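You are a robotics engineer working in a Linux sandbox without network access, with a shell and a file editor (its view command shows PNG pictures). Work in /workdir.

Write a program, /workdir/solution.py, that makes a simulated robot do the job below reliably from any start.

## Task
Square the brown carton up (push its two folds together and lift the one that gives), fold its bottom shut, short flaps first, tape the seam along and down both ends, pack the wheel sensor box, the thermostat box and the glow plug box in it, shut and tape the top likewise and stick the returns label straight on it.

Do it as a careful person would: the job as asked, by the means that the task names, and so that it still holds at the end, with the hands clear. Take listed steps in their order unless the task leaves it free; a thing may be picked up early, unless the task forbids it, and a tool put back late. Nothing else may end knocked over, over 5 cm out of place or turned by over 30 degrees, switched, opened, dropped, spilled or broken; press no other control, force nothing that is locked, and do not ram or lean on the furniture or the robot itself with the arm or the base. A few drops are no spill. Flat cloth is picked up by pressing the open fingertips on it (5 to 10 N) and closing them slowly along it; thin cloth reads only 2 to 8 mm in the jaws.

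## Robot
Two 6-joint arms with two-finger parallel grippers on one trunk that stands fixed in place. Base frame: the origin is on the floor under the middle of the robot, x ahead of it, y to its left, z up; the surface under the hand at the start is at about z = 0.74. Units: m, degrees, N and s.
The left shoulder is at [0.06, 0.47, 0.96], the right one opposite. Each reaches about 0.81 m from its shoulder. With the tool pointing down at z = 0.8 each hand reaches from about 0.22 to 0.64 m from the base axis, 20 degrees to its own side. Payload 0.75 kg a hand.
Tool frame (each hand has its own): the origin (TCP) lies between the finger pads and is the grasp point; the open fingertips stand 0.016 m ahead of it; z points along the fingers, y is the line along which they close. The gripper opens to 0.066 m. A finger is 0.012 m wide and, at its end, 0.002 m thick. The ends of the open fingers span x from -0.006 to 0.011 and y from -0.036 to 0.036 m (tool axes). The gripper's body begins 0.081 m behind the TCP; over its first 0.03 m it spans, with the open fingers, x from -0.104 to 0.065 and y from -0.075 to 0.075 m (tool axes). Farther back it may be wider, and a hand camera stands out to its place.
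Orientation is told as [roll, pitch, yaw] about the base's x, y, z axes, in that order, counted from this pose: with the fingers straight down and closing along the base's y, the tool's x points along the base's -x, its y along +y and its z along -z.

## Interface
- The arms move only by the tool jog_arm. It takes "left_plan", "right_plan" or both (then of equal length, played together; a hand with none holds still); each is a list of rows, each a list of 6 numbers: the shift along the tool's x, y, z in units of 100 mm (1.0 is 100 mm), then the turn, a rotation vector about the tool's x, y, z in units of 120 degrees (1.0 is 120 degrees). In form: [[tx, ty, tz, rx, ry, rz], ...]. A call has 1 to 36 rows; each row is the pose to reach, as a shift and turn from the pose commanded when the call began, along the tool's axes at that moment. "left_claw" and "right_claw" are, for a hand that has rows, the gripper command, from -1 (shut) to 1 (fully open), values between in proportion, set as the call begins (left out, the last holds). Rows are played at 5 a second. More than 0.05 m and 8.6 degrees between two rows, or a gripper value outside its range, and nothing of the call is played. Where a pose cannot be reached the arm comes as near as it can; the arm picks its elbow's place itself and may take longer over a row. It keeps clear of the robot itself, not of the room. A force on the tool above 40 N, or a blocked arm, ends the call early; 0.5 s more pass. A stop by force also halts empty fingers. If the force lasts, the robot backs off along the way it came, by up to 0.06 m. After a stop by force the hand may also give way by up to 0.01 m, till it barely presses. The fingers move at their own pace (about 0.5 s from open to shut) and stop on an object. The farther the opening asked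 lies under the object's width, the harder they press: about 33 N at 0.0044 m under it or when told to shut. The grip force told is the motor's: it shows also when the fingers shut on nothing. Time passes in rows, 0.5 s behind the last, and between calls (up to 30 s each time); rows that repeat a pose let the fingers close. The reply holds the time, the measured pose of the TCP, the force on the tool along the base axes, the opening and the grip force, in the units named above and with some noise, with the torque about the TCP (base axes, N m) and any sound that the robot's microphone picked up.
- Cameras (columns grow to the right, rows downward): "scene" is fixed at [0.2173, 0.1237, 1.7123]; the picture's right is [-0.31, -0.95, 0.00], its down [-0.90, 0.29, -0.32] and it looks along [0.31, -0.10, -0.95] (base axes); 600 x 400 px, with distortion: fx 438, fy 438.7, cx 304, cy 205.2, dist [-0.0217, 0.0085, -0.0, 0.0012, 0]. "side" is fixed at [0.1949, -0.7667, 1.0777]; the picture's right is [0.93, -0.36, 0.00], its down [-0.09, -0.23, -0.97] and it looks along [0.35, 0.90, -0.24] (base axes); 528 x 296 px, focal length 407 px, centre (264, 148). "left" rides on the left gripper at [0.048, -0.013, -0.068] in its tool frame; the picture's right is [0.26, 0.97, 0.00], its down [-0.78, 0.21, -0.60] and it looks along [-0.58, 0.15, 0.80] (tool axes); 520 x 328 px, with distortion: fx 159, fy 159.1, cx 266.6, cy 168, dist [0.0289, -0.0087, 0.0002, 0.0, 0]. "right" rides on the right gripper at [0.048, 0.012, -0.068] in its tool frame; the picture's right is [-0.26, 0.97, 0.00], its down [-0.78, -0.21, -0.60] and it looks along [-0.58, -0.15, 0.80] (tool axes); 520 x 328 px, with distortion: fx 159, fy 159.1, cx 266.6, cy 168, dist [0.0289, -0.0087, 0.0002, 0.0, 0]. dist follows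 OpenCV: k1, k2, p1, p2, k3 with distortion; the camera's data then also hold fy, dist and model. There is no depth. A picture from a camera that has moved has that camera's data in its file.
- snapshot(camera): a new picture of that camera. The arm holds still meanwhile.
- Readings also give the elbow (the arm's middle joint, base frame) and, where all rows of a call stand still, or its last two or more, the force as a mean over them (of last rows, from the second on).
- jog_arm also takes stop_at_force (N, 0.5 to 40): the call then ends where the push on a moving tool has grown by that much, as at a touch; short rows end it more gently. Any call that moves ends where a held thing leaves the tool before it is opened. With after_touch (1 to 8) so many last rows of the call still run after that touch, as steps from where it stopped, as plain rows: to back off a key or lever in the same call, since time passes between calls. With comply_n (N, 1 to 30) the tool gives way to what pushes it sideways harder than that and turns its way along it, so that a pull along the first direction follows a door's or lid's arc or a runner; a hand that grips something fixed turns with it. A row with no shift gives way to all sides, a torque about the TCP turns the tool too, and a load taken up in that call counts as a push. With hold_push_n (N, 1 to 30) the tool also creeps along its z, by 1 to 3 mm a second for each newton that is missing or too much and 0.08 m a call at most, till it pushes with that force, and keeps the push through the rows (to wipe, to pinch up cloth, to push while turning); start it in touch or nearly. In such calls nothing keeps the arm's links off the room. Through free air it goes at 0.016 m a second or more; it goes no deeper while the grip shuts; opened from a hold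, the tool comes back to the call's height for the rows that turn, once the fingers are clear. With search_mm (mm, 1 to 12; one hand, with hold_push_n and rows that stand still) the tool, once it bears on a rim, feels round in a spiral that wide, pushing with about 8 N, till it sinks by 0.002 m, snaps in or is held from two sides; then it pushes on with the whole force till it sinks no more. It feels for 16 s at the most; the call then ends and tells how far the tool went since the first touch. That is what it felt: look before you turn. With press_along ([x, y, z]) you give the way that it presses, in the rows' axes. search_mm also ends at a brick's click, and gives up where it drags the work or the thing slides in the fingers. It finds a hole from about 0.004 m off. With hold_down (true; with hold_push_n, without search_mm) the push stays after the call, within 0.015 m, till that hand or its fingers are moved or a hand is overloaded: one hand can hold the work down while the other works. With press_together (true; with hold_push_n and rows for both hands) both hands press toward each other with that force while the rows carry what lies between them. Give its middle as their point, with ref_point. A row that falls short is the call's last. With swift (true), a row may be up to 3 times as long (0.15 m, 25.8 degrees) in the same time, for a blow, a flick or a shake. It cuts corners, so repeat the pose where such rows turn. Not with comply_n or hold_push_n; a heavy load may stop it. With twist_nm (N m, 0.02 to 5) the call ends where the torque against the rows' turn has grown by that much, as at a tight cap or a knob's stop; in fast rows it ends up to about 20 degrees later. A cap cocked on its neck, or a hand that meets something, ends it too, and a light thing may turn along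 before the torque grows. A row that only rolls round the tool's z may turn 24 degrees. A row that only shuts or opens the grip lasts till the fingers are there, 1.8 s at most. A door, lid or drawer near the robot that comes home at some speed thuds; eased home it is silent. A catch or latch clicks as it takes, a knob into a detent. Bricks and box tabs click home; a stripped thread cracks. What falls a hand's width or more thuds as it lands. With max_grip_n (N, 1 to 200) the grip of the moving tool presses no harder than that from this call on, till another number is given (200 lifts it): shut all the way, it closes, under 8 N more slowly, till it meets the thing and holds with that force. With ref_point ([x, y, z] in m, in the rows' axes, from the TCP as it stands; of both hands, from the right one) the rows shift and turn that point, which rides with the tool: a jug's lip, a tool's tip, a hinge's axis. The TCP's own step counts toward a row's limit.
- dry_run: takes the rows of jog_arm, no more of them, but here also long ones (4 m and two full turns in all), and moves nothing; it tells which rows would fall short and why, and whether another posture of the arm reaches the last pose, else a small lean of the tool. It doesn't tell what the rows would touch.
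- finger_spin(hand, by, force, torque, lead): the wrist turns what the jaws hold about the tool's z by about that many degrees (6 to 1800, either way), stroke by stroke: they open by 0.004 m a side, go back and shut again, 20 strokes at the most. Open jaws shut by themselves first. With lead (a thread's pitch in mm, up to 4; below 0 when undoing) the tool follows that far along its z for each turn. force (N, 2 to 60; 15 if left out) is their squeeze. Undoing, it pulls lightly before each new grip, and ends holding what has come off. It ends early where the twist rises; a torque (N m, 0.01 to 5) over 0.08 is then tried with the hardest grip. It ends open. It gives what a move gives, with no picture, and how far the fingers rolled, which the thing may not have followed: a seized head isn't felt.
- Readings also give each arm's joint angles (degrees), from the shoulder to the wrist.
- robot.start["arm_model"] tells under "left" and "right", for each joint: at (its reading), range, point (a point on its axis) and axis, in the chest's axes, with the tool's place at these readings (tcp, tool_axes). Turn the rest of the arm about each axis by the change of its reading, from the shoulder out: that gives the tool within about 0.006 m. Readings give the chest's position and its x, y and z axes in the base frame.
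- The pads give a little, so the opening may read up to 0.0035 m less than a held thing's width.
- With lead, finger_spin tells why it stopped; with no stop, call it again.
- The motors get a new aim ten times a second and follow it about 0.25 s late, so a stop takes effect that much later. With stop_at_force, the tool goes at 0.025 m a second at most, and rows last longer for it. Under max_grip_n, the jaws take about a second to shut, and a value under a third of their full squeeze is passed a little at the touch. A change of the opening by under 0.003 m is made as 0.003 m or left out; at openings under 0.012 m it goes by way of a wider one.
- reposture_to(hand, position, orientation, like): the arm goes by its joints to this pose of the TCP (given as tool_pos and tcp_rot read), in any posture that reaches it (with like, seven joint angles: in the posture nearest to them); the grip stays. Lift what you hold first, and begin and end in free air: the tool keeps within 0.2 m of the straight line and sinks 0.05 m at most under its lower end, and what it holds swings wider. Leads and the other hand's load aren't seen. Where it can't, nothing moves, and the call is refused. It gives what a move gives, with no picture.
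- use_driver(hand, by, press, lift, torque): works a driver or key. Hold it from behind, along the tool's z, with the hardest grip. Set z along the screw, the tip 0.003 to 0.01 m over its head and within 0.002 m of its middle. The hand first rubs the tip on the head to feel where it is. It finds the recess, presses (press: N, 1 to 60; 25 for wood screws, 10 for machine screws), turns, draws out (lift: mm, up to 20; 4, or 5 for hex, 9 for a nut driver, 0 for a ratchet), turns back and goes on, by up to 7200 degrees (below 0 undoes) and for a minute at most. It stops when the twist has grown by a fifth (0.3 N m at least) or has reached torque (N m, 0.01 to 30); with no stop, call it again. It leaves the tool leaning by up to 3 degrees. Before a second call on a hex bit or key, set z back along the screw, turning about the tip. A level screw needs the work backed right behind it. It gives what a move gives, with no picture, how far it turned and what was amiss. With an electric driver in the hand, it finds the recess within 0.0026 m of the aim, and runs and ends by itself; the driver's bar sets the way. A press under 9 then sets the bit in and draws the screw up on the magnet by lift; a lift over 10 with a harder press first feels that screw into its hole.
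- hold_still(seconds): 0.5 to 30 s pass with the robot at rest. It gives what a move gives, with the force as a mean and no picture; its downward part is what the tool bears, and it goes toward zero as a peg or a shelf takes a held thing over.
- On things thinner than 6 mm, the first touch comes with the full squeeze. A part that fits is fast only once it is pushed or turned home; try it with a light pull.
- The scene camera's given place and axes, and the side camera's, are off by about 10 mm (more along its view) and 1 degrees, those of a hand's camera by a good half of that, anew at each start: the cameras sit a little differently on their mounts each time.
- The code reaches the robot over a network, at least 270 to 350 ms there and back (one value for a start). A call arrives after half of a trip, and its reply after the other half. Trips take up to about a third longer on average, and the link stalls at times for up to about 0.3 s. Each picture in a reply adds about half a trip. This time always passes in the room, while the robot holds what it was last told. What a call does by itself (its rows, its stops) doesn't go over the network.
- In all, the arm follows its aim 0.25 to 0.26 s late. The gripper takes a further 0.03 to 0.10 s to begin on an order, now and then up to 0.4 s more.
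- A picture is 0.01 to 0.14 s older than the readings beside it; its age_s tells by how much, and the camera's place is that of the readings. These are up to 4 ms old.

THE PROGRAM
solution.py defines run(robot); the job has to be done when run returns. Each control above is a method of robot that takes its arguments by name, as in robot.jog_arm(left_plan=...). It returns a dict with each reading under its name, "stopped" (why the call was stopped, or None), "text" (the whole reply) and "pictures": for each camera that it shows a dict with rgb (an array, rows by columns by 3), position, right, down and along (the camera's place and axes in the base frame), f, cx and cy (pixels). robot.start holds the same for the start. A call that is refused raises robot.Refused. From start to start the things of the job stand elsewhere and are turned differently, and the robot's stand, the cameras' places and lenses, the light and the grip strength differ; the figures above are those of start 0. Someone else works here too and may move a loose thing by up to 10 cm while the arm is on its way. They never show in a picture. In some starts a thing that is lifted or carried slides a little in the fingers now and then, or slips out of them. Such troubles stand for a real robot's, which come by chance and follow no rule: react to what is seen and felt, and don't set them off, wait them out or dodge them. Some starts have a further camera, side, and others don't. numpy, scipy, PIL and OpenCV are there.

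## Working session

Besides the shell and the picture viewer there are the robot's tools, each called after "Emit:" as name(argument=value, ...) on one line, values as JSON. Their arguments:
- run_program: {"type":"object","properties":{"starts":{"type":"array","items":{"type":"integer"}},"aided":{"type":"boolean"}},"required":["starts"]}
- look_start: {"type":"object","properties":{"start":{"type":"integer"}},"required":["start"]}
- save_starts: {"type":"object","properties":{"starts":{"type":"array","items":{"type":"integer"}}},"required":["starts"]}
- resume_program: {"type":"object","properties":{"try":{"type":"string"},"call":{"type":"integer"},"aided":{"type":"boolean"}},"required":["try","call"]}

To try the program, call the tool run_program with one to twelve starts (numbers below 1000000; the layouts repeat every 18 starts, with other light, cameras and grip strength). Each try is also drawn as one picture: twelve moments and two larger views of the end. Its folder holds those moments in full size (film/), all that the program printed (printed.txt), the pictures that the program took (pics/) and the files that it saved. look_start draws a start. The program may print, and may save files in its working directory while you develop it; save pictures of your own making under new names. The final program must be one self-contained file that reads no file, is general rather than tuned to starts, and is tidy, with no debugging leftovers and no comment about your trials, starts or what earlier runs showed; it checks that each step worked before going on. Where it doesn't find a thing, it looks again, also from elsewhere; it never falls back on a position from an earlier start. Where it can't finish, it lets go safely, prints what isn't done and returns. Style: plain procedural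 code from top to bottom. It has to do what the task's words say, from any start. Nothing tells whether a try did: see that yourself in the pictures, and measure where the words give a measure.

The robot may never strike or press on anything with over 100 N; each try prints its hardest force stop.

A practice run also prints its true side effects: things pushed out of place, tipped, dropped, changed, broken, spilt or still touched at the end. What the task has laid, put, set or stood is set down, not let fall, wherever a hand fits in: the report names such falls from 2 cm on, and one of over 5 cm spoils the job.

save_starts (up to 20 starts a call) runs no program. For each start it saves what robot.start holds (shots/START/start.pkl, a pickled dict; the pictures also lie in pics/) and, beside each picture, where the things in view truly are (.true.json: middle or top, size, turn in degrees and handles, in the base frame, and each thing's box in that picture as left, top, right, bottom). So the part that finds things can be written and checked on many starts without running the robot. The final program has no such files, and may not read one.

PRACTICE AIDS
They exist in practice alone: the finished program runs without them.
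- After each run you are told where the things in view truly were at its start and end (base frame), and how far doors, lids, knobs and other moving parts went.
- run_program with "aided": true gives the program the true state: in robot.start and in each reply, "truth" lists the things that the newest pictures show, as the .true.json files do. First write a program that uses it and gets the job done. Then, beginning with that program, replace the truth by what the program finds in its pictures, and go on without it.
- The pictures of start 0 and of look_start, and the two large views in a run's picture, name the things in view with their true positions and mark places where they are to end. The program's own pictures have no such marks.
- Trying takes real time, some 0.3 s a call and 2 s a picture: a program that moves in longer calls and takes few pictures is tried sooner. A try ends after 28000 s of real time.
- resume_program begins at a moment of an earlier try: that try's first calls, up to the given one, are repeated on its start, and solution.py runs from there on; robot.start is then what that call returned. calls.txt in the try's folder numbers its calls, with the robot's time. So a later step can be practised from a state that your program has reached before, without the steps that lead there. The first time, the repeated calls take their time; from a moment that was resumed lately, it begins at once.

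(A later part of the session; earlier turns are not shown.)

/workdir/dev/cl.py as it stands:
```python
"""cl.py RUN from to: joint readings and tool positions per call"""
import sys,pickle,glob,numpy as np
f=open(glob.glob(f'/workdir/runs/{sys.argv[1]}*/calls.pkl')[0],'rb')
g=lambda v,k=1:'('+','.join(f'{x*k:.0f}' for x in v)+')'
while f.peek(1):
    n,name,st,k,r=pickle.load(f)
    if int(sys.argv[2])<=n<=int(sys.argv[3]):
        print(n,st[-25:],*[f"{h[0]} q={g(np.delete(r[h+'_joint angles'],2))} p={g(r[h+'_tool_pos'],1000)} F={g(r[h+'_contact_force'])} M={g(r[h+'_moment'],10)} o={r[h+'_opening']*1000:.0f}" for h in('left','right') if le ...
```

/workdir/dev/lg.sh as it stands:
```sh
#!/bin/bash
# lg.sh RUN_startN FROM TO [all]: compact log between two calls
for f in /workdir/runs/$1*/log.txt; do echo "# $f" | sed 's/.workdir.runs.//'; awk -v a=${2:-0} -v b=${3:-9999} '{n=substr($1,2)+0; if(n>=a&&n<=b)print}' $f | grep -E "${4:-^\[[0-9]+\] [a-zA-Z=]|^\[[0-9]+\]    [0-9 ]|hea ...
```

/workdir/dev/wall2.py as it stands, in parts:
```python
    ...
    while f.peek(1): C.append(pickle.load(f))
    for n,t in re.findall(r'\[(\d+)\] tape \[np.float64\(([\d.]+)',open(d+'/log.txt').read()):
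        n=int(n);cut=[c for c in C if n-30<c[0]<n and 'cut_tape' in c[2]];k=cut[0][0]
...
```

Emit:
run_program(starts=[235,237,239,240,241,242,244,245,248,251], aided=true)

```text
start 235: the program ran to its end; ended at 1308 s after 486 calls; force stops 0; side effects: none; picture: runs/098_start235/film.png
truly, at the start (base frame, m): wheel sensor box middle [0.369, 0.326, 0.758], turned -115.0 degrees; brown carton inside top [0.435, 0.065, 0.828], turned -90.0 degrees; thermostat box middle [0.508, 0.246, 0.76], turned 143.0 degrees; glow plug box middle [0.58, 0.343, 0.754], turned -174.0 degrees; returns label middle [0.405, -0.33, 0.815], turned -90.0 degrees; brown carton left bottom flap middle [0.39, 0.1, 0.749], turned to 0.0 degrees (shut 90.0, open 0.0); brown carton front bottom flap middle [0.386, 0.065, 0.742], turned to 0.0 degrees (shut 90.0, open 0.0); brown carton left wall middle [0.48, 0.1, 0.749], turned to 2.0 degrees (shut 90.0, open 0.0); brown carton back bottom flap middle [0.386, -0.105, 0.752], turned to 0.0 degrees (shut 90.0, open 0.0); brown carton left top flap middle [0.57, 0.1, 0.749], turned to 0.0 degrees (shut 90.0, open 0.0); brown carton right bottom flap middle [0.39, -0.14, 0.745], turned to -0.0 degrees (shut 90.0, open 0.0); brown carton front top flap middle [0.574, 0.065, 0.742], turned to 0.0 degrees (shut 90.0, open 0.0); brown carton back wall middle [0.48, -0.105, 0.752], turned to 178.0 degrees (shut 90.0, open 0.0); brown carton back top flap middle [0.574, -0.105, 0.752], turned to 0.0 degrees (shut 90.0, open 0.0); label feeder middle [0.431, -0.33, 0.777], turned -90.0 degrees
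truly, at the end (base frame, m): brown carton middle [0.518, 0.002, 0.792], turned -54.0 degrees; wheel sensor box middle [0.404, -0.084, 0.765], turned 128.0 degrees; brown carton inside top [0.448, -0.049, 0.748], turned -54.0 degrees; thermostat box middle [0.488, -0.017, 0.765], turned 128.0 degrees; glow plug box middle [0.448, -0.053, 0.761], turned 125.0 degrees; returns label middle [0.417, -0.077, 0.845], turned -145.0 degrees; label feeder middle [0.431, -0.33, 0.777], turned -90.0 degrees; brown carton back wall middle [0.381, -0.105, 0.792], turned to 92.2 degrees (shut 90.0, open 0.0); red tape gun middle [0.621, -0.405, 0.769], turned -99.0 degrees
truly, parts that move: brown carton left bottom flap turns from 90 (shut) to 0 (open) degrees: 0 at the start, -0.7 to 145.7 on the way, 89.7 at the end; brown carton front bottom flap turns from 90 (shut) to 0 (open) degrees: 0 at the start, -0.5 to 90.3 on the way, 90 at the end; brown carton left wall turns from 90 (shut) to 0 (open) degrees: 2 at the start, 2 to 135 on the way, 87.8 at the end; brown carton back bottom flap turns from 90 (shut) to 0 (open) degrees: 0 at the start, 0 to 90.3 on the way, 90 at the end; brown carton left top flap turns from 90 (shut) to 0 (open) degrees: 0 at the start, -0.4 to 149.7 on the way, 91 at the end; brown carton right bottom flap turns from 90 (shut) to 0 (open) degrees: -0 at the start, -1.1 to 146.5 on the way, 89.7 at the end; brown carton front top flap turns from 90 (shut) to 0 (open) degrees: 0 at the start, -1 to 90.3 on the way, 90.2 at the end; brown carton back wall turns from 90 (shut) to 0 (open) degrees: 178 at the start, 45 to 178 on the way, 92.2 at the end
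[486] The carton is packed, taped and labelled.

start 237: the program ran to its end; ended at 1367 s after 524 calls; force stops 1, the hardest at 40 N; side effects: none; picture: runs/098_start237/film.png
truly, at the start (base frame, m): brown carton middle [0.342, 0.123, 0.742], turned -70.0 degrees; wheel sensor box middle [0.54, 0.288, 0.758], turned -61.0 degrees; brown carton inside top [0.3, 0.108, 0.828], turned -70.0 degrees; thermostat box middle [0.281, 0.35, 0.76], turned -110.0 degrees; glow plug box middle [0.497, 0.391, 0.754], turned 172.0 degrees; returns label middle [0.278, -0.364, 0.815], turned -80.0 degrees; brown carton back bottom flap middle [0.311, -0.069, 0.752], turned to 0.0 degrees (shut 90.0, open 0.0); brown carton left top flap middle [0.415, 0.186, 0.749], turned to 0.0 degrees (shut 90.0, open 0.0); brown carton right bottom flap middle [0.326, -0.1, 0.745], turned to -0.0 degrees (shut 90.0, open 0.0); brown carton back wall middle [0.399, -0.037, 0.752], turned to 178.0 degrees (shut 90.0, open 0.0); brown carton left wall middle [0.331, 0.156, 0.749], turned to 2.0 degrees (shut 90.0, open 0.0); brown carton right wall middle [0.411, -0.07, 0.745], turned to 2.0 degrees (shut 90.0, open 0.0); brown carton front bottom flap middle [0.254, 0.091, 0.742], turned to 0.0 degrees (shut 90.0, open 0.0); brown carton left bottom flap middle [0.246, 0.126, 0.749], turned to 0.0 degrees (shut 90.0, open 0.0); brown carton front top flap middle [0.431, 0.154, 0.742], turned to 0.0 degrees (shut 90.0, open 0.0); brown carton back top flap middle [0.488, -0.006, 0.752], turned to 0.0 degrees (shut 90.0, open 0.0)
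truly, at the end (base frame, m): brown carton middle [0.504, -0.002, 0.792], turned -53.0 degrees; wheel sensor box middle [0.391, -0.089, 0.765], turned -53.0 degrees; brown carton inside top [0.435, -0.054, 0.748], turned -53.0 degrees; thermostat box middle [0.477, -0.023, 0.765], turned 128.0 degrees; returns label middle [0.403, -0.086, 0.845], turned -146.0 degrees; label feeder middle [0.304, -0.359, 0.777], turned -80.0 degrees; red tape gun middle [0.58, -0.447, 0.769], turned -99.0 degrees; brown carton back wall middle [0.369, -0.111, 0.792], turned to 92.1 degrees (shut 90.0, open 0.0)
truly, parts that move: brown carton back bottom flap turns from 90 (shut) to 0 (open) degrees: 0 at the start, 0 to 90.3 on the way, 90 at the end; brown carton left top flap turns from 90 (shut) to 0 (open) degrees: 0 at the start, -1.4 to 151.1 on the way, 91.9 at the end; brown carton right bottom flap turns from 90 (shut) to 0 (open) degrees: -0 at the start, -0.3 to 146.5 on the way, 89.7 at the end; brown carton back wall turns from 90 (shut) to 0 (open) degrees: 178 at the start, 45.4 to 178 on the way, 92.1 at the end; brown carton left wall turns from 90 (shut) to 0 (open) degrees: 2 at the start, 2 to 134.6 on the way, 87.9 at the end; brown carton right wall turns from 90 (shut) to 0 (open) degrees: 2 at the start, 2 to 134.6 on the way, 87.9 at the end; brown carton front bottom flap turns from 90 (shut) to 0 (open) degrees: 0 at the start, 0 to 90.3 on the way, 90 at the end; brown carton left bottom flap turns from 90 (shut) to 0 (open) degrees: 0 at the start, -1.3 to 152.6 on the way, 89.7 at the end
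[64] Trouble while squaring the carton: stopped in row 12 (left hand): the force on the tool passed its limit at 40 N (the readings are
[524] The carton is packed, taped and labelled.

start 239: the program ran to its end; ended at 1254 s after 477 calls; force stops 0; side effects: none; picture: runs/098_start239/film.png
truly, at the start (base frame, m): wheel sensor box middle [0.377, 0.348, 0.758], turned -92.0 degrees; brown carton inside top [0.435, 0.065, 0.828], turned -90.0 degrees; thermostat box middle [0.494, 0.237, 0.76], turned -141.0 degrees; glow plug box middle [0.607, 0.357, 0.754], turned -140.0 degrees; returns label middle [0.405, -0.33, 0.815], turned -90.0 degrees; brown carton back bottom flap middle [0.386, -0.105, 0.752], turned to 0.0 degrees (shut 90.0, open 0.0); brown carton back wall middle [0.48, -0.105, 0.752], turned to 178.0 degrees (shut 90.0, open 0.0); brown carton front bottom flap middle [0.386, 0.065, 0.742], turned to 0.0 degrees (shut 90.0, open 0.0); brown carton left bottom flap middle [0.39, 0.1, 0.749], turned to 0.0 degrees (shut 90.0, open 0.0); brown carton left wall middle [0.48, 0.1, 0.749], turned to 2.0 degrees (shut 90.0, open 0.0); brown carton back top flap middle [0.574, -0.105, 0.752], turned to 0.0 degrees (shut 90.0, open 0.0); brown carton right top flap middle [0.57, -0.14, 0.745], turned to -0.0 degrees (shut 90.0, open 0.0); label feeder middle [0.431, -0.33, 0.777], turned -90.0 degrees; brown carton front top flap middle [0.574, 0.065, 0.742], turned to 0.0 degrees (shut 90.0, open 0.0); brown carton left top flap middle [0.57, 0.1, 0.749], turned to 0.0 degrees (shut 90.0, open 0.0)
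truly, at the end (base frame, m): brown carton middle [0.501, 0.0, 0.792], turned -54.0 degrees; wheel sensor box middle [0.387, -0.082, 0.765], turned -55.0 degrees; brown carton inside top [0.431, -0.05, 0.748], turned -54.0 degrees; thermostat box middle [0.474, -0.019, 0.765], turned 127.0 degrees; glow plug box middle [0.43, -0.053, 0.761], turned 126.0 degrees; returns label middle [0.397, -0.078, 0.845], turned -146.0 degrees; label feeder middle [0.431, -0.33, 0.777], turned -90.0 degrees; brown carton back wall middle [0.364, -0.106, 0.792], turned to 92.2 degrees (shut 90.0, open 0.0)
truly, parts that move: brown carton back bottom flap turns from 90 (shut) to 0 (open) degrees: 0 at the start, 0 to 90.3 on the way, 90 at the end; brown carton back wall turns from 90 (shut) to 0 (open) degrees: 178 at the start, 45 to 178 on the way, 92.2 at the end; brown carton front bottom flap turns from 90 (shut) to 0 (open) degrees: 0 at the start, 0 to 90.3 on the way, 90 at the end; brown carton left bottom flap turns from 90 (shut) to 0 (open) degrees: 0 at the start, -1.5 to 152.4 on the way, 89.7 at the end; brown carton left wall turns from 90 (shut) to 0 (open) degrees: 2 at the start, 2 to 135 on the way, 87.8 at the end; brown carton back top flap turns from 90 (shut) to 0 (open) degrees: 0 at the start, -3.3 to 90.3 on the way, 90.2 at the end; brown carton right top flap turns from 90 (shut) to 0 (open) degrees: -0 at the start, -0.3 to 146.7 on the way, 89.9 at the end; brown carton front top flap turns from 90 (shut) to 0 (open) degrees: 0 at the start, -0.6 to 90.3 on the way, 90.2 at the end
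[477] The carton is packed, taped and labelled.

start 240: the program ran to its end; ended at 1215 s after 467 calls; force stops 0; side effects: none; picture: runs/098_start240/film.png
truly, at the start (base frame, m): wheel sensor box middle [0.364, 0.289, 0.758], turned 73.0 degrees; brown carton inside top [0.387, 0.027, 0.828], turned -82.0 degrees; thermostat box middle [0.494, 0.259, 0.76], turned -63.0 degrees; glow plug box middle [0.68, 0.249, 0.754], turned 13.0 degrees; returns label middle [0.43, -0.346, 0.815], turned -77.0 degrees; brown carton back bottom flap middle [0.361, -0.148, 0.752], turned to 0.0 degrees (shut 90.0, open 0.0); brown carton right bottom flap middle [0.37, -0.182, 0.745], turned to -0.0 degrees (shut 90.0, open 0.0); brown carton back wall middle [0.454, -0.136, 0.752], turned to 178.0 degrees (shut 90.0, open 0.0); brown carton front bottom flap middle [0.339, 0.02, 0.742], turned to 0.0 degrees (shut 90.0, open 0.0); brown carton left bottom flap middle [0.338, 0.055, 0.749], turned to 0.0 degrees (shut 90.0, open 0.0); brown carton left wall middle [0.427, 0.068, 0.749], turned to 2.0 degrees (shut 90.0, open 0.0); brown carton back top flap middle [0.547, -0.123, 0.752], turned to 0.0 degrees (shut 90.0, open 0.0); brown carton left top flap middle [0.516, 0.08, 0.749], turned to 0.0 degrees (shut 90.0, open 0.0); label feeder middle [0.456, -0.34, 0.777], turned -77.0 degrees; brown carton front top flap middle [0.524, 0.045, 0.742], turned to 0.0 degrees (shut 90.0, open 0.0)
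truly, at the end (base frame, m): brown carton middle [0.516, 0.012, 0.792], turned -54.0 degrees; wheel sensor box middle [0.399, -0.075, 0.765], turned -54.0 degrees; brown carton inside top [0.446, -0.039, 0.748], turned -54.0 degrees; thermostat box middle [0.495, -0.009, 0.765], turned -54.0 degrees; glow plug box middle [0.448, -0.045, 0.761], turned -54.0 degrees; returns label middle [0.413, -0.064, 0.845], turned -145.0 degrees; label feeder middle [0.456, -0.34, 0.777], turned -77.0 degrees
truly, parts that move: brown carton back bottom flap turns from 90 (shut) to 0 (open) degrees: 0 at the start, -1.1 to 90.3 on the way, 90 at the end; brown carton right bottom flap turns from 90 (shut) to 0 (open) degrees: -0 at the start, -1.1 to 146.6 on the way, 89.7 at the end; brown carton back wall turns from 90 (shut) to 0 (open) degrees: 178 at the start, 45 to 178 on the way, 91.5 at the end; brown carton front bottom flap turns from 90 (shut) to 0 (open) degrees: 0 at the start, -1.4 to 90.3 on the way, 90 at the end; brown carton left bottom flap turns from 90 (shut) to 0 (open) degrees: 0 at the start, -0.9 to 152.5 on the way, 89.7 at the end; brown carton left wall turns from 90 (shut) to 0 (open) degrees: 2 at the start, 2 to 135 on the way, 88.5 at the end; brown carton back top flap turns from 90 (shut) to 0 (open) degrees: 0 at the start, -3.2 to 90.3 on the way, 90.2 at the end; brown carton left top flap turns from 90 (shut) to 0 (open) degrees: 0 at the start, -1.2 to 152.5 on the way, 92.8 at the end
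[467] The carton is packed, taped and labelled.

start 241: the program ran to its end; ended at 1185 s after 465 calls; force stops 0; side effects: none; picture: runs/098_start241/film.png
truly, at the start (base frame, m): brown carton middle [0.455, 0.062, 0.742], turned -83.0 degrees; wheel sensor box middle [0.353, 0.289, 0.758], turned 137.0 degrees; brown carton inside top [0.41, 0.056, 0.828], turned -83.0 degrees; thermostat box middle [0.455, 0.259, 0.76], turned -87.0 degrees; glow plug box middle [0.413, 0.416, 0.754], turned 74.0 degrees; returns label middle [0.31, -0.367, 0.815], turned -94.0 degrees; brown carton back bottom flap middle [0.382, -0.119, 0.752], turned to 0.0 degrees (shut 90.0, open 0.0); brown carton back wall middle [0.476, -0.107, 0.752], turned to 178.0 degrees (shut 90.0, open 0.0); brown carton front bottom flap middle [0.362, 0.05, 0.742], turned to 0.0 degrees (shut 90.0, open 0.0); brown carton left bottom flap middle [0.361, 0.085, 0.749], turned to 0.0 degrees (shut 90.0, open 0.0); brown carton left wall middle [0.45, 0.096, 0.749], turned to 2.0 degrees (shut 90.0, open 0.0); brown carton back top flap middle [0.569, -0.096, 0.752], turned to 0.0 degrees (shut 90.0, open 0.0); brown carton front top flap middle [0.548, 0.073, 0.742], turned to 0.0 degrees (shut 90.0, open 0.0); brown carton left top flap middle [0.54, 0.107, 0.749], turned to 0.0 degrees (shut 90.0, open 0.0); label feeder middle [0.336, -0.368, 0.777], turned -94.0 degrees
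truly, at the end (base frame, m): brown carton middle [0.504, -0.002, 0.792], turned -54.0 degrees; wheel sensor box middle [0.392, -0.096, 0.765], turned 126.0 degrees; brown carton inside top [0.434, -0.053, 0.748], turned -54.0 degrees; thermostat box middle [0.483, -0.023, 0.765], turned -54.0 degrees; glow plug box middle [0.437, -0.062, 0.761], turned -55.0 degrees; returns label middle [0.404, -0.085, 0.846], turned -146.0 degrees; label feeder middle [0.336, -0.368, 0.777], turned -94.0 degrees; red tape gun middle [0.527, -0.443, 0.769], turned -104.0 degrees; brown carton back wall middle [0.367, -0.109, 0.792], turned to 92.2 degrees (shut 90.0, open 0.0); brown carton back top flap middle [0.402, -0.084, 0.843], turned to 90.2 degrees (shut 90.0, open 0.0)
truly, parts that move: brown carton back bottom flap turns from 90 (shut) to 0 (open) degrees: 0 at the start, 0 to 90.3 on the way, 90 at the end; brown carton back wall turns from 90 (shut) to 0 (open) degrees: 178 at the start, 47.1 to 178 on the way, 92.2 at the end; brown carton front bottom flap turns from 90 (shut) to 0 (open) degrees: 0 at the start, -0.2 to 90.3 on the way, 90 at the end; brown carton left bottom flap turns from 90 (shut) to 0 (open) degrees: 0 at the start, -1.7 to 143.3 on the way, 89.7 at the end; brown carton left wall turns from 90 (shut) to 0 (open) degrees: 2 at the start, 2 to 132.9 on the way, 87.8 at the end; brown carton back top flap turns from 90 (shut) to 0 (open) degrees: 0 at the start, -3.3 to 90.3 on the way, 90.2 at the end; brown carton front top flap turns from 90 (shut) to 0 (open) degrees: 0 at the start, 0 to 90.1 on the way, 90 at the end; brown carton left top flap turns from 90 (shut) to 0 (open) degrees: 0 at the start, -0.3 to 152.6 on the way, 92.9 at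 the end
[465] The carton is packed, taped and labelled.

start 242: the program ran to its end; ended at 1252 s after 475 calls; force stops 0; side effects: none; picture: runs/098_start242/film.png
truly, at the start (base frame, m): wheel sensor box middle [0.354, 0.37, 0.758], turned -91.0 degrees; brown carton inside top [0.429, 0.171, 0.828], turned -88.0 degrees; thermostat box middle [0.605, 0.369, 0.76], turned 118.0 degrees; glow plug box middle [0.477, 0.395, 0.754], turned 152.0 degrees; returns label middle [0.416, -0.338, 0.815], turned -116.0 degrees; brown carton back bottom flap middle [0.384, -0.001, 0.752], turned to 0.0 degrees (shut 90.0, open 0.0); brown carton right bottom flap middle [0.389, -0.036, 0.745], turned to -0.0 degrees (shut 90.0, open 0.0); brown carton front bottom flap middle [0.379, 0.169, 0.742], turned to 0.0 degrees (shut 90.0, open 0.0); brown carton back wall middle [0.478, 0.002, 0.752], turned to 178.0 degrees (shut 90.0, open 0.0); brown carton right wall middle [0.479, -0.033, 0.745], turned to 2.0 degrees (shut 90.0, open 0.0); brown carton left bottom flap middle [0.382, 0.204, 0.749], turned to 0.0 degrees (shut 90.0, open 0.0); brown carton left wall middle [0.472, 0.207, 0.749], turned to 2.0 degrees (shut 90.0, open 0.0); brown carton back top flap middle [0.572, 0.005, 0.752], turned to 0.0 degrees (shut 90.0, open 0.0); brown carton front top flap middle [0.567, 0.175, 0.742], turned to 0.0 degrees (shut 90.0, open 0.0); brown carton left top flap middle [0.562, 0.21, 0.749], turned to 0.0 degrees (shut 90.0, open 0.0); label feeder middle [0.439, -0.35, 0.777], turned -116.0 degrees
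truly, at the end (base frame, m): brown carton middle [0.51, 0.005, 0.792], turned -54.0 degrees; wheel sensor box middle [0.392, -0.08, 0.765], turned -54.0 degrees; brown carton inside top [0.439, -0.046, 0.748], turned -54.0 degrees; thermostat box middle [0.49, -0.02, 0.765], turned 126.0 degrees; glow plug box middle [0.44, -0.049, 0.761], turned 126.0 degrees; returns label middle [0.408, -0.074, 0.845], turned -146.0 degrees; label feeder middle [0.439, -0.35, 0.777], turned -116.0 degrees; brown carton back wall middle [0.372, -0.102, 0.792], turned to 92.2 degrees (shut 90.0, open 0.0)
truly, parts that move: brown carton back bottom flap turns from 90 (shut) to 0 (open) degrees: 0 at the start, 0 to 90.3 on the way, 90 at the end; brown carton right bottom flap turns from 90 (shut) to 0 (open) degrees: -0 at the start, -0.6 to 146.8 on the way, 89.7 at the end; brown carton front bottom flap turns from 90 (shut) to 0 (open) degrees: 0 at the start, 0 to 90.3 on the way, 90 at the end; brown carton back wall turns from 90 (shut) to 0 (open) degrees: 178 at the start, 45 to 178 on the way, 92.2 at the end; brown carton right wall turns from 90 (shut) to 0 (open) degrees: 2 at the start, 2 to 135 on the way, 87.8 at the end; brown carton left bottom flap turns from 90 (shut) to 0 (open) degrees: 0 at the start, -0.3 to 152.8 on the way, 89.7 at the end; brown carton left wall turns from 90 (shut) to 0 (open) degrees: 2 at the start, 2 to 135 on the way, 87.8 at the end; brown carton back top flap turns from 90 (shut) to 0 (open) degrees: 0 at the start, -3.3 to 90.3 on the way, 90.2 at the end
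[475] The carton is packed, taped and labelled.

start 244: the program ran to its end; ended at 1266 s after 492 calls; force stops 0; side effects: none; picture: runs/098_start244/film.png
truly, at the start (base frame, m): wheel sensor box middle [0.423, 0.237, 0.758], turned -172.0 degrees; brown carton inside top [0.435, 0.065, 0.828], turned -90.0 degrees; thermostat box middle [0.47, 0.325, 0.76], turned -157.0 degrees; glow plug box middle [0.597, 0.332, 0.754], turned -98.0 degrees; returns label middle [0.405, -0.33, 0.815], turned -90.0 degrees; brown carton back bottom flap middle [0.386, -0.105, 0.752], turned to 0.0 degrees (shut 90.0, open 0.0); brown carton back wall middle [0.48, -0.105, 0.752], turned to 178.0 degrees (shut 90.0, open 0.0); brown carton left bottom flap middle [0.39, 0.1, 0.749], turned to 0.0 degrees (shut 90.0, open 0.0); brown carton front bottom flap middle [0.386, 0.065, 0.742], turned to 0.0 degrees (shut 90.0, open 0.0); brown carton left wall middle [0.48, 0.1, 0.749], turned to 2.0 degrees (shut 90.0, open 0.0); brown carton back top flap middle [0.574, -0.105, 0.752], turned to 0.0 degrees (shut 90.0, open 0.0); label feeder middle [0.431, -0.33, 0.777], turned -90.0 degrees; brown carton right top flap middle [0.57, -0.14, 0.745], turned to -0.0 degrees (shut 90.0, open 0.0); brown carton left top flap middle [0.57, 0.1, 0.749], turned to 0.0 degrees (shut 90.0, open 0.0); brown carton front top flap middle [0.574, 0.065, 0.742], turned to 0.0 degrees (shut 90.0, open 0.0)
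truly, at the end (base frame, m): brown carton middle [0.501, -0.001, 0.792], turned -53.0 degrees; wheel sensor box middle [0.391, -0.09, 0.765], turned 127.0 degrees; brown carton inside top [0.432, -0.054, 0.748], turned -53.0 degrees; thermostat box middle [0.478, -0.026, 0.765], turned 127.0 degrees; glow plug box middle [0.433, -0.058, 0.761], turned 127.0 degrees; returns label middle [0.401, -0.085, 0.845], turned -145.0 degrees; label feeder middle [0.431, -0.33, 0.777], turned -90.0 degrees; brown carton back wall middle [0.366, -0.111, 0.792], turned to 92.1 degrees (shut 90.0, open 0.0); brown carton back top flap middle [0.401, -0.085, 0.843], turned to 90.2 degrees (shut 90.0, open 0.0)
truly, parts that move: brown carton back bottom flap turns from 90 (shut) to 0 (open) degrees: 0 at the start, -0.2 to 90.3 on the way, 90 at the end; brown carton back wall turns from 90 (shut) to 0 (open) degrees: 178 at the start, 45 to 178 on the way, 92.1 at the end; brown carton left bottom flap turns from 90 (shut) to 0 (open) degrees: 0 at the start, -1.1 to 153 on the way, 89.7 at the end; brown carton front bottom flap turns from 90 (shut) to 0 (open) degrees: 0 at the start, -1.5 to 90.3 on the way, 90 at the end; brown carton left wall turns from 90 (shut) to 0 (open) degrees: 2 at the start, 2 to 135 on the way, 87.9 at the end; brown carton back top flap turns from 90 (shut) to 0 (open) degrees: 0 at the start, -3.3 to 90.3 on the way, 90.2 at the end; brown carton right top flap turns from 90 (shut) to 0 (open) degrees: -0 at the start, -0.9 to 147.2 on the way, 89.9 at the end; brown carton left top flap turns from 90 (shut) to 0 (open) degrees: 0 at the start, -1.5 to 145.1 on the way, 89.9 at the end
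[492] The carton is packed, taped and labelled.

start 245: the program ran to its end; ended at 1659 s after 626 calls; force stops 0; side effects: none; picture: runs/098_start245/film.png
truly, at the start (base frame, m): brown carton middle [0.383, 0.058, 0.742], turned -67.0 degrees; wheel sensor box middle [0.275, 0.307, 0.758], turned -81.0 degrees; brown carton inside top [0.342, 0.041, 0.828], turned -67.0 degrees; thermostat box middle [0.401, 0.259, 0.76], turned -73.0 degrees; glow plug box middle [0.406, 0.43, 0.754], turned 145.0 degrees; returns label middle [0.309, -0.347, 0.815], turned -80.0 degrees; brown carton front bottom flap middle [0.296, 0.022, 0.742], turned to 0.0 degrees (shut 90.0, open 0.0); brown carton left bottom flap middle [0.286, 0.056, 0.749], turned to 0.0 degrees (shut 90.0, open 0.0); brown carton back bottom flap middle [0.362, -0.135, 0.752], turned to 0.0 degrees (shut 90.0, open 0.0); brown carton left wall middle [0.369, 0.09, 0.749], turned to 2.0 degrees (shut 90.0, open 0.0); brown carton back wall middle [0.449, -0.099, 0.752], turned to 178.0 degrees (shut 90.0, open 0.0); brown carton right bottom flap middle [0.379, -0.166, 0.745], turned to -0.0 degrees (shut 90.0, open 0.0); brown carton right wall middle [0.462, -0.131, 0.745], turned to 2.0 degrees (shut 90.0, open 0.0); brown carton left top flap middle [0.452, 0.125, 0.749], turned to 0.0 degrees (shut 90.0, open 0.0); brown carton front top flap middle [0.469, 0.094, 0.742], turned to 0.0 degrees (shut 90.0, open 0.0); brown carton back top flap middle [0.535, -0.062, 0.752], turned to 0.0 degrees (shut 90.0, open 0.0)
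truly, at the end (base frame, m): brown carton middle [0.513, -0.008, 0.792], turned -57.0 degrees; returns label middle [0.407, -0.084, 0.845], turned -148.0 degrees; label feeder middle [0.335, -0.343, 0.777], turned -80.0 degrees; red tape gun middle [0.495, -0.443, 0.769], turned -94.0 degrees; brown carton back wall middle [0.371, -0.107, 0.792], turned to 92.2 degrees (shut 90.0, open 0.0); brown carton back top flap middle [0.407, -0.084, 0.843], turned to 90.2 degrees (shut 90.0, open 0.0)
truly, parts that move: brown carton front bottom flap turns from 90 (shut) to 0 (open) degrees: 0 at the start, -0.2 to 90.3 on the way, 90 at the end; brown carton left bottom flap turns from 90 (shut) to 0 (open) degrees: 0 at the start, -1.1 to 153.2 on the way, 89.7 at the end; brown carton back bottom flap turns from 90 (shut) to 0 (open) degrees: 0 at the start, -0.2 to 90.3 on the way, 90 at the end; brown carton left wall turns from 90 (shut) to 0 (open) degrees: 2 at the start, 2 to 134.9 on the way, 87.8 at the end; brown carton back wall turns from 90 (shut) to 0 (open) degrees: 178 at the start, 45.1 to 178 on the way, 92.2 at the end; brown carton right bottom flap turns from 90 (shut) to 0 (open) degrees: -0 at the start, -1.1 to 147.1 on the way, 89.7 at the end; brown carton right wall turns from 90 (shut) to 0 (open) degrees: 2 at the start, 2 to 134.9 on the way, 87.8 at the end; brown carton left top flap turns from 90 (shut) to 0 (open) degrees: 0 at the start, -0.1 to 149.2 on the way, 90.7 at the end
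[55] Trouble while finding the things: the cameras do not agree on where the things are.
[509] Trouble while shutting and taping the top: the tape does not lie all along the seam and down both ends.
[626] The carton is packed, taped and labelled.

start 248: the program ran to its end; ended at 1257 s after 481 calls; force stops 0; side effects: none; picture: runs/098_start248/film.png
truly, at the start (base frame, m): brown carton middle [0.471, 0.049, 0.742], turned -95.0 degrees; wheel sensor box middle [0.401, 0.36, 0.758], turned -11.0 degrees; brown carton inside top [0.427, 0.053, 0.828], turned -95.0 degrees; thermostat box middle [0.42, 0.247, 0.76], turned 171.0 degrees; glow plug box middle [0.532, 0.362, 0.754], turned -124.0 degrees; returns label middle [0.415, -0.321, 0.815], turned -92.0 degrees; brown carton back bottom flap middle [0.362, -0.111, 0.752], turned to 0.0 degrees (shut 90.0, open 0.0); brown carton front bottom flap middle [0.378, 0.058, 0.742], turned to 0.0 degrees (shut 90.0, open 0.0); brown carton right bottom flap middle [0.363, -0.147, 0.745], turned to -0.0 degrees (shut 90.0, open 0.0); brown carton left bottom flap middle [0.385, 0.092, 0.749], turned to 0.0 degrees (shut 90.0, open 0.0); brown carton left wall middle [0.475, 0.084, 0.749], turned to 2.0 degrees (shut 90.0, open 0.0); brown carton back wall middle [0.455, -0.12, 0.752], turned to 178.0 degrees (shut 90.0, open 0.0); brown carton left top flap middle [0.564, 0.075, 0.749], turned to 0.0 degrees (shut 90.0, open 0.0); brown carton front top flap middle [0.565, 0.04, 0.742], turned to 0.0 degrees (shut 90.0, open 0.0); brown carton back top flap middle [0.549, -0.129, 0.752], turned to 0.0 degrees (shut 90.0, open 0.0); label feeder middle [0.441, -0.322, 0.777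], turned -92.0 degrees
truly, at the end (base frame, m): brown carton middle [0.505, -0.003, 0.792], turned -55.0 degrees; wheel sensor box middle [0.391, -0.085, 0.765], turned -55.0 degrees; brown carton inside top [0.434, -0.053, 0.748], turned -55.0 degrees; thermostat box middle [0.481, -0.026, 0.765], turned 124.0 degrees; glow plug box middle [0.436, -0.058, 0.761], turned 125.0 degrees; returns label middle [0.401, -0.082, 0.845], turned -145.0 degrees; label feeder middle [0.441, -0.322, 0.777], turned -92.0 degrees; brown carton back wall middle [0.367, -0.109, 0.792], turned to 92.2 degrees (shut 90.0, open 0.0); brown carton back top flap middle [0.402, -0.084, 0.843], turned to 90.2 degrees (shut 90.0, open 0.0)
truly, parts that move: brown carton back bottom flap turns from 90 (shut) to 0 (open) degrees: 0 at the start, 0 to 90.3 on the way, 90 at the end; brown carton front bottom flap turns from 90 (shut) to 0 (open) degrees: 0 at the start, -0.3 to 90.3 on the way, 90 at the end; brown carton right bottom flap turns from 90 (shut) to 0 (open) degrees: -0 at the start, -0.4 to 146.9 on the way, 89.7 at the end; brown carton left bottom flap turns from 90 (shut) to 0 (open) degrees: 0 at the start, -0.4 to 150.2 on the way, 89.7 at the end; brown carton left wall turns from 90 (shut) to 0 (open) degrees: 2 at the start, 2 to 135 on the way, 87.8 at the end; brown carton back wall turns from 90 (shut) to 0 (open) degrees: 178 at the start, 45 to 178 on the way, 92.2 at the end; brown carton left top flap turns from 90 (shut) to 0 (open) degrees: 0 at the start, -0.4 to 152 on the way, 92.5 at the end; brown carton front top flap turns from 90 (shut) to 0 (open) degrees: 0 at the start, -0.1 to 90.3 on the way, 90.2 at the end
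[481] The carton is packed, taped and labelled.

start 251: the program ran to its end; ended at 1302 s after 489 calls; force stops 0; side effects: none; picture: runs/098_start251/film.png
truly, at the start (base frame, m): brown carton middle [0.48, 0.065, 0.742], turned -90.0 degrees; wheel sensor box middle [0.37, 0.302, 0.758], turned 10.0 degrees; brown carton inside top [0.435, 0.065, 0.828], turned -90.0 degrees; thermostat box middle [0.47, 0.275, 0.76], turned -96.0 degrees; glow plug box middle [0.594, 0.353, 0.754], turned 111.0 degrees; returns label middle [0.405, -0.33, 0.815], turned -90.0 degrees; brown carton left bottom flap middle [0.39, 0.1, 0.749], turned to 0.0 degrees (shut 90.0, open 0.0); brown carton left wall middle [0.48, 0.1, 0.749], turned to 2.0 degrees (shut 90.0, open 0.0); brown carton front bottom flap middle [0.386, 0.065, 0.742], turned to 0.0 degrees (shut 90.0, open 0.0); brown carton left top flap middle [0.57, 0.1, 0.749], turned to 0.0 degrees (shut 90.0, open 0.0); brown carton back bottom flap middle [0.386, -0.105, 0.752], turned to 0.0 degrees (shut 90.0, open 0.0); brown carton right bottom flap middle [0.39, -0.14, 0.745], turned to -0.0 degrees (shut 90.0, open 0.0); brown carton front top flap middle [0.574, 0.065, 0.742], turned to 0.0 degrees (shut 90.0, open 0.0); brown carton back wall middle [0.48, -0.105, 0.752], turned to 178.0 degrees (shut 90.0, open 0.0); label feeder middle [0.431, -0.33, 0.777], turned -90.0 degrees; brown carton back top flap middle [0.574, -0.105, 0.752], turned to 0.0 degrees (shut 90.0, open 0.0)
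truly, at the end (base frame, m): brown carton middle [0.503, -0.004, 0.792], turned -56.0 degrees; wheel sensor box middle [0.386, -0.089, 0.765], turned -58.0 degrees; brown carton inside top [0.431, -0.052, 0.748], turned -56.0 degrees; thermostat box middle [0.48, -0.025, 0.765], turned 123.0 degrees; glow plug box middle [0.426, -0.058, 0.761], turned 125.0 degrees; returns label middle [0.399, -0.081, 0.845], turned -147.0 degrees; label feeder middle [0.431, -0.33, 0.777], turned -90.0 degrees; brown carton back wall middle [0.362, -0.106, 0.792], turned to 92.2 degrees (shut 90.0, open 0.0); brown carton back top flap middle [0.398, -0.082, 0.843], turned to 90.2 degrees (shut 90.0, open 0.0)
truly, parts that move: brown carton left bottom flap turns from 90 (shut) to 0 (open) degrees: 0 at the start, -1.7 to 153.7 on the way, 89.7 at the end; brown carton left wall turns from 90 (shut) to 0 (open) degrees: 2 at the start, 2 to 135 on the way, 87.8 at the end; brown carton front bottom flap turns from 90 (shut) to 0 (open) degrees: 0 at the start, 0 to 90.3 on the way, 90 at the end; brown carton left top flap turns from 90 (shut) to 0 (open) degrees: 0 at the start, -0.8 to 146.3 on the way, 89.9 at the end; brown carton back bottom flap turns from 90 (shut) to 0 (open) degrees: 0 at the start, 0 to 90.3 on the way, 90 at the end; brown carton right bottom flap turns from 90 (shut) to 0 (open) degrees: -0 at the start, -0.6 to 147.4 on the way, 89.7 at the end; brown carton front top flap turns from 90 (shut) to 0 (open) degrees: 0 at the start, -1.6 to 90.3 on the way, 90.2 at the end; brown carton back wall turns from 90 (shut) to 0 (open) degrees: 178 at the start, 45 to 178 on the way, 92.2 at the end
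[489] The carton is packed, taped and labelled.
```

```bash
cd /workdir; dev/lg.sh 098_start237 52 80 . | cut -c1-170; python3 dev/cl.py 098_start237 56 60 both; grep -h "tape \[" runs/098_*/log.txt | sed 's/np.float64//g' | tr '\n' ' '; cat dev/tails.py; python3 dev/tails.py $(ls runs | grep ^098)
```

```text
# 098_start237/log.txt
[52] carton s 0.93 (369,46,747) 0 90 20 2 | true (371,43,747) 0 90 19 2
[53] . square_up:107>slide_flat:82>approach:119>set_jaws:362 lF=(3,-0,3) o=19.6
[54] . square_up:107>slide_flat:82>approach:119>travel:355>swing:181 lF=(-3,4,2) o=19.6
[55] . square_up:107>slide_flat:82>approach:119>set_jaws:362 rF=(5,-1,3) o=19.6
[56] . square_up:107>slide_flat:82>approach:119>travel:355>swing:181 rF=(-6,-8,2) o=19.6
[59] carton slr 0.89 (370,47,747) 0 90 21 2 | true (371,43,747) 0 90 19 2
[60] . square_up:107>slide_flat:82 lF=(4,-7,1) o=19.6 rF=(4,4,2) o=20.0 stopped in row 12 (left hand): the force on the tool passed its limit at 40 N (the readings are fr
[60] raised at square_up:107>slide_flat:82
[60] == cp t60 t=148
[64] state (370,47,747) 0 90 21 2 | true (377,41,747) 0 90 20 2
[64] Trouble while squaring the carton: stopped in row 12 (left hand): the force on the tool passed its limit at 40 N (the readings are from after the stop); the commande
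[65] . back_off:42
[66] . back_off:49>withdraw:347 lF=(-1,0,-5) o=19.6
[67] . back_off:49>withdraw:347 rF=(-1,-1,-4) o=19.6
[68] carton s 0.91 (375,45,747) 0 90 21 2 | true (376,41,747) 0 90 20 2
[69] . square_up:107>slide_flat:82>approach:119>travel:355>swing:181 lF=(-1,1,1) o=19.6
[70] . square_up:107>slide_flat:82>approach:119>travel:355>swing:181 rF=(-4,-5,2) o=19.6
[73] carton slr 0.90 (376,45,747) 0 90 21 2 | true (376,41,747) 0 90 20 2
[74] . square_up:107>slide_flat:82 lF=(1,-1,-4) o=19.6 rF=(3,2,-5) o=19.6
[75] . square_up:107>slide_flat:82 lF=(-1,1,-4) o=19.6 rF=(-2,-2,-5) o=19.6
[76] carton s 0.89 (498,-27,747) 0 90 10 2 | true (498,-32,747) 0 90 9 2
[77] . square_up:108>approach:119>set_jaws:362 lF=(2,-1,-4) o=0.0
[78] . square_up:108>approach:119>travel:355>swing:181 lF=(1,0,0) o=0.0
[79] . square_up:108>approach:119>travel:355>swing:178
[80] . square_up:108>approach:119>travel:355>swing:181 lF=(1,-2,1) o=0.0
56 :119>travel:355>swing:181 l q=(58,18,119,-24,24,46) p=(309,127,819) F=(-2,5,3) M=(2,1,1) o=20 r q=(55,33,92,-16,39,33) p=(389,-67,819) F=(-6,-8,2) M=(-1,1,0) o=20
60 uare_up:107>slide_flat:82 l q=(58,27,118,-33,16,56) p=(317,119,770) F=(4,-7,1) M=(1,0,1) o=20 r q=(53,39,92,-18,31,35) p=(402,-70,770) F=(4,4,2) M=(1,-1,0) o=20
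[201] tape [(1.0), (1.0), (1.0)] [443] tape [(1.0), (1.0), (1.0)] [219] tape [(1.0), (1.0), (1.0)] [481] tape [(1.0), (1.0), (1.0)] [206] tape [(1.0), (1.0), (1.0)] [435] tape [(1.0), (1.0), (1.0)] [200] tape [(1.0), (1.0), (1.0)] [425] tape [(1.0), (1.0), (1.0)] [202] tape [(1.0), (1.0), (1.0)] [422] tape [(1.0), (1.0), (1.0)] [201] tape [(1.0), (1.0), (1.0)] [432] tape [(1.0), (1.0), (1.0)] [223] tape [(1.0), (1.0), (1.0)] [449] tape [(1.0), (1.0), (1.0)] [277] tape [(1.0), (1.0), (1.0)] [505] tape [(0.0), (1.0), (1.0)] [583] tape [(1.0), (1.0), (1.0)] [203] tape [(1.0), (1.0), (1.0)] [438] tape [(1.0), (1.0), (1.0)] [224] tape [(1.0), (1.0), (1.0)] [446] tape [(1.0), (1.0), (1.0)] """rectified end walls and top at each tape check"""
exec(open('/workdir/dev/h.py').read())
import re
def rect(v,f,n):
    m,a=level_frame(things['carton'].state);return sample(np.float32(v.rgb),project(v,m+f(*np.meshgrid(np.linspace(-.06,.06,100),np.linspace(0,1,n)))@a.T))
I=[]
for pat in sys.argv[1:]:
  for d in sorted(glob.glob(f'/workdir/runs/{pat}*')):
    for n,t in re.findall(r'\[(\d+)\] tape (.*)',open(d+'/log.txt').read()):
        n=int(n);l=load(f'{d}/s{n-1:03d}_left.png');r=load(f'{d}/s{n:03d}_right.png',True);sc=load(f'{d}/s{n-2:03d}_scene.png');polish([sc,l,r],'carton');C=[]
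        for v,s in((l,1),(r,-1)):
            im=rect(v,lambda x,k:np.dstack([x,0*x+s*(END+.002),LID-k*.1]),84);C.append((im*150/np.median(im[...,0])).clip(0,255))
        im=np.uint8(np.vstack(C))[:,:,::-1].copy();cv2.putText(im,d.split('start')[1]+f' {n}',(2,80),0,.4,(255,255,255),1);im[84]=0;im[:,0]=0;I.append(im)
sheet(I,12)
```

View /workdir/v/a.png

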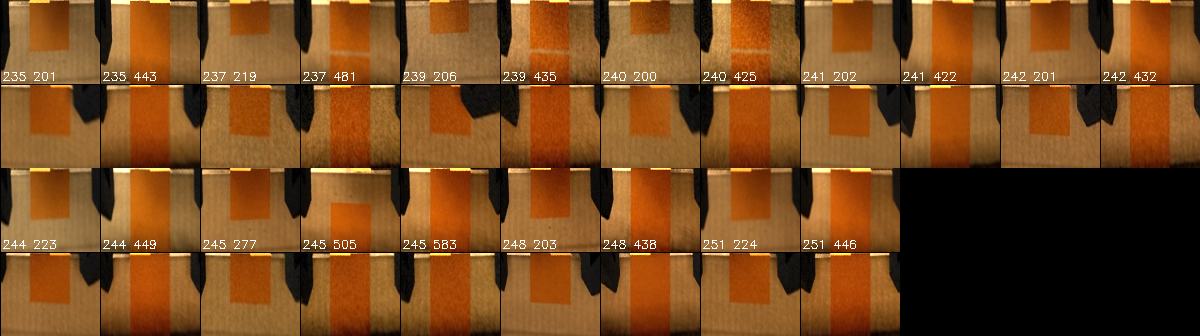

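```bash
cd /workdir; cat dev/wall3.py; python3 dev/wall3.py 098_start237 098_start239 098_start240 098_start245 098_start241
```

```text
"""roller position (rigid-grip estimate) and moment at each call on the second wall"""
exec(open('/workdir/dev/h.py').read())
for d in sorted(sum((glob.glob(f'/workdir/runs/{r}*/calls.pkl') for r in sys.argv[1:]),[])):
    f=open(d,'rb');L=None
    while f.peek(1):
        n,name,st,k,r=pickle.load(f)
        g=glob.glob(d[:-9]+f's{n-1:03d}_scene.pkl')
        if 'draw_tape' in st and g:
            nxt=[x for x in sorted(glob.glob(d[:-9]+'s*.pkl')) if int(x.split('/')[-1][1:4])>n][0]
            restore(pickle.load(open(g[0],'rb')));vs=[load(d[:-9]+f's{n-2:03d}_right.png',shrink=2),load(g[0][:-3]+'png')]
            keep=snapshot;it=iter(vs);snapshot=lambda *a:next(it);look_in_hand('gun',['scene']);snapshot=keep
            L=[d.split('/')[-2][-3:],n,'B' if things['carton'].state[PITCH]==180 else 'T',f"g{r['right_finger_force']:.0f}"]
        if L and 'right_plan' in k and 'draw_tape' in st:
            link.now.update(r);C=level_frame(things['carton'].state);p=compose(compose(inverse(C),actual('right')),pose_of(things['gun'].state))
            h=''.join(w[0] for l in r['text'].split('\n') if l.startswith('heard') for w in l[7:].split(', '))
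            L.append(f"[{(p[0][1]-WALL-ROLLER)*1e3:.0f},{(p[0][2]-LID)*1e3:.0f} p{np.degrees(np.arcsin(p[1][2,0])):.0f} M{(r['right_moment']@C[1])[0]*100:.0f} o{r['right_opening']*1e3:.1f}{h}]")
        elif L: print(*L[:4],*L[5:-2]);L=None
237 194 B g26 [3,-19 p30 M34 o21.8] [-28,-5 p16 M86 o24.4r] [-31,-9 p21 M63 o24.4] [-35,-12 p28 M71 o24.4] [-38,-16 p35 M82 o24.8] [-40,-19 p42 M89 o24.8s]
237 457 T g25 [4,-19 p30 M29 o21.8] [-27,-3 p16 M85 o25.2rr] [-31,-8 p21 M71 o25.2] [-36,-13 p28 M78 o25.2] [-39,-16 p34 M69 o25.2s]
239 175 B g33 [5,-18 p30 M26 o21.6] [-19,-23 p21 M91 o23.1] [-22,-25 p26 M77 o23.1] [7,-21 p38 M27 o23.1] [4,-21 p27 M27 o23.1] [-36,14 p9 M-57 o19.2r] [-40,11 p18 M-55 o19.2] [-46,12 p25 M-61 o19.2] [-52,11 p31 M-68 o19.2] [-58,12 p37 M-72 o19.2] [-63,12 p44 M-86 o19.2] [-66,13 p51 M-85 o19.2]
239 411 T g33 [6,-22 p31 M34 o21.6] [-18,-17 p21 M94 o23.7rr] [-21,-22 p26 M74 o23.7] [-24,-25 p33 M86 o23.7] [-26,-26 p40 M78 o23.7s]
240 175 B g33 [4,-24 p30 M27 o21.6] [-20,-17 p21 M73 o22.9r] [-22,-22 p26 M64 o22.9] [-24,-25 p33 M76 o22.9] [-26,-28 p40 M86 o22.9] [-26,-29 p47 M81 o22.9s]
240 399 T g33 [6,-21 p30 M32 o21.8] [-18,-20 p21 M79 o23.1rr] [-20,-24 p26 M71 o23.1r] [-22,-27 p33 M81 o23.1] [-24,-30 p40 M84 o23.1] [-23,-31 p47 M87 o23.1s] [24,28 p62 M17 o23.1]
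241 177 B g33 [5,-19 p30 M32 o22.0] [-20,-22 p21 M90 o23.0rr] [-22,-27 p26 M66 o23.0] [-24,-28 p33 M77 o23.0] [-26,-32 p40 M80 o23.0] [-26,-33 p47 M88 o23.0s]
241 398 T g32 [4,-20 p30 M32 o21.6] [-16,-19 p21 M89 o23.8rr] [-19,-25 p26 M75 o23.8sr] [-23,-28 p33 M81 o23.8] [-26,-29 p40 M86 o23.8s]
245 253 B g25 [5,-19 p30 M30 o21.7] [-30,-0 p14 M88 o26.0rr] [-35,-6 p20 M70 o26.1] [-40,-10 p27 M78 o26.0] [-44,-14 p33 M74 o26.1s]
245 481 T g24 [5,-20 p30 M38 o21.9] [-29,-1 p15 M68 o26.6srsr] [-34,-7 p20 M57 o26.6] [-39,-11 p27 M52 o26.6] [-42,-15 p34 M72 o26.6s]
245 559 T g24 [6,-19 p30 M27 o21.7] [-30,-1 p14 M72 o26.6r] [-35,-7 p20 M67 o26.6sr] [-40,-11 p27 M64 o26.6] [-43,-15 p33 M65 o26.6s]
```

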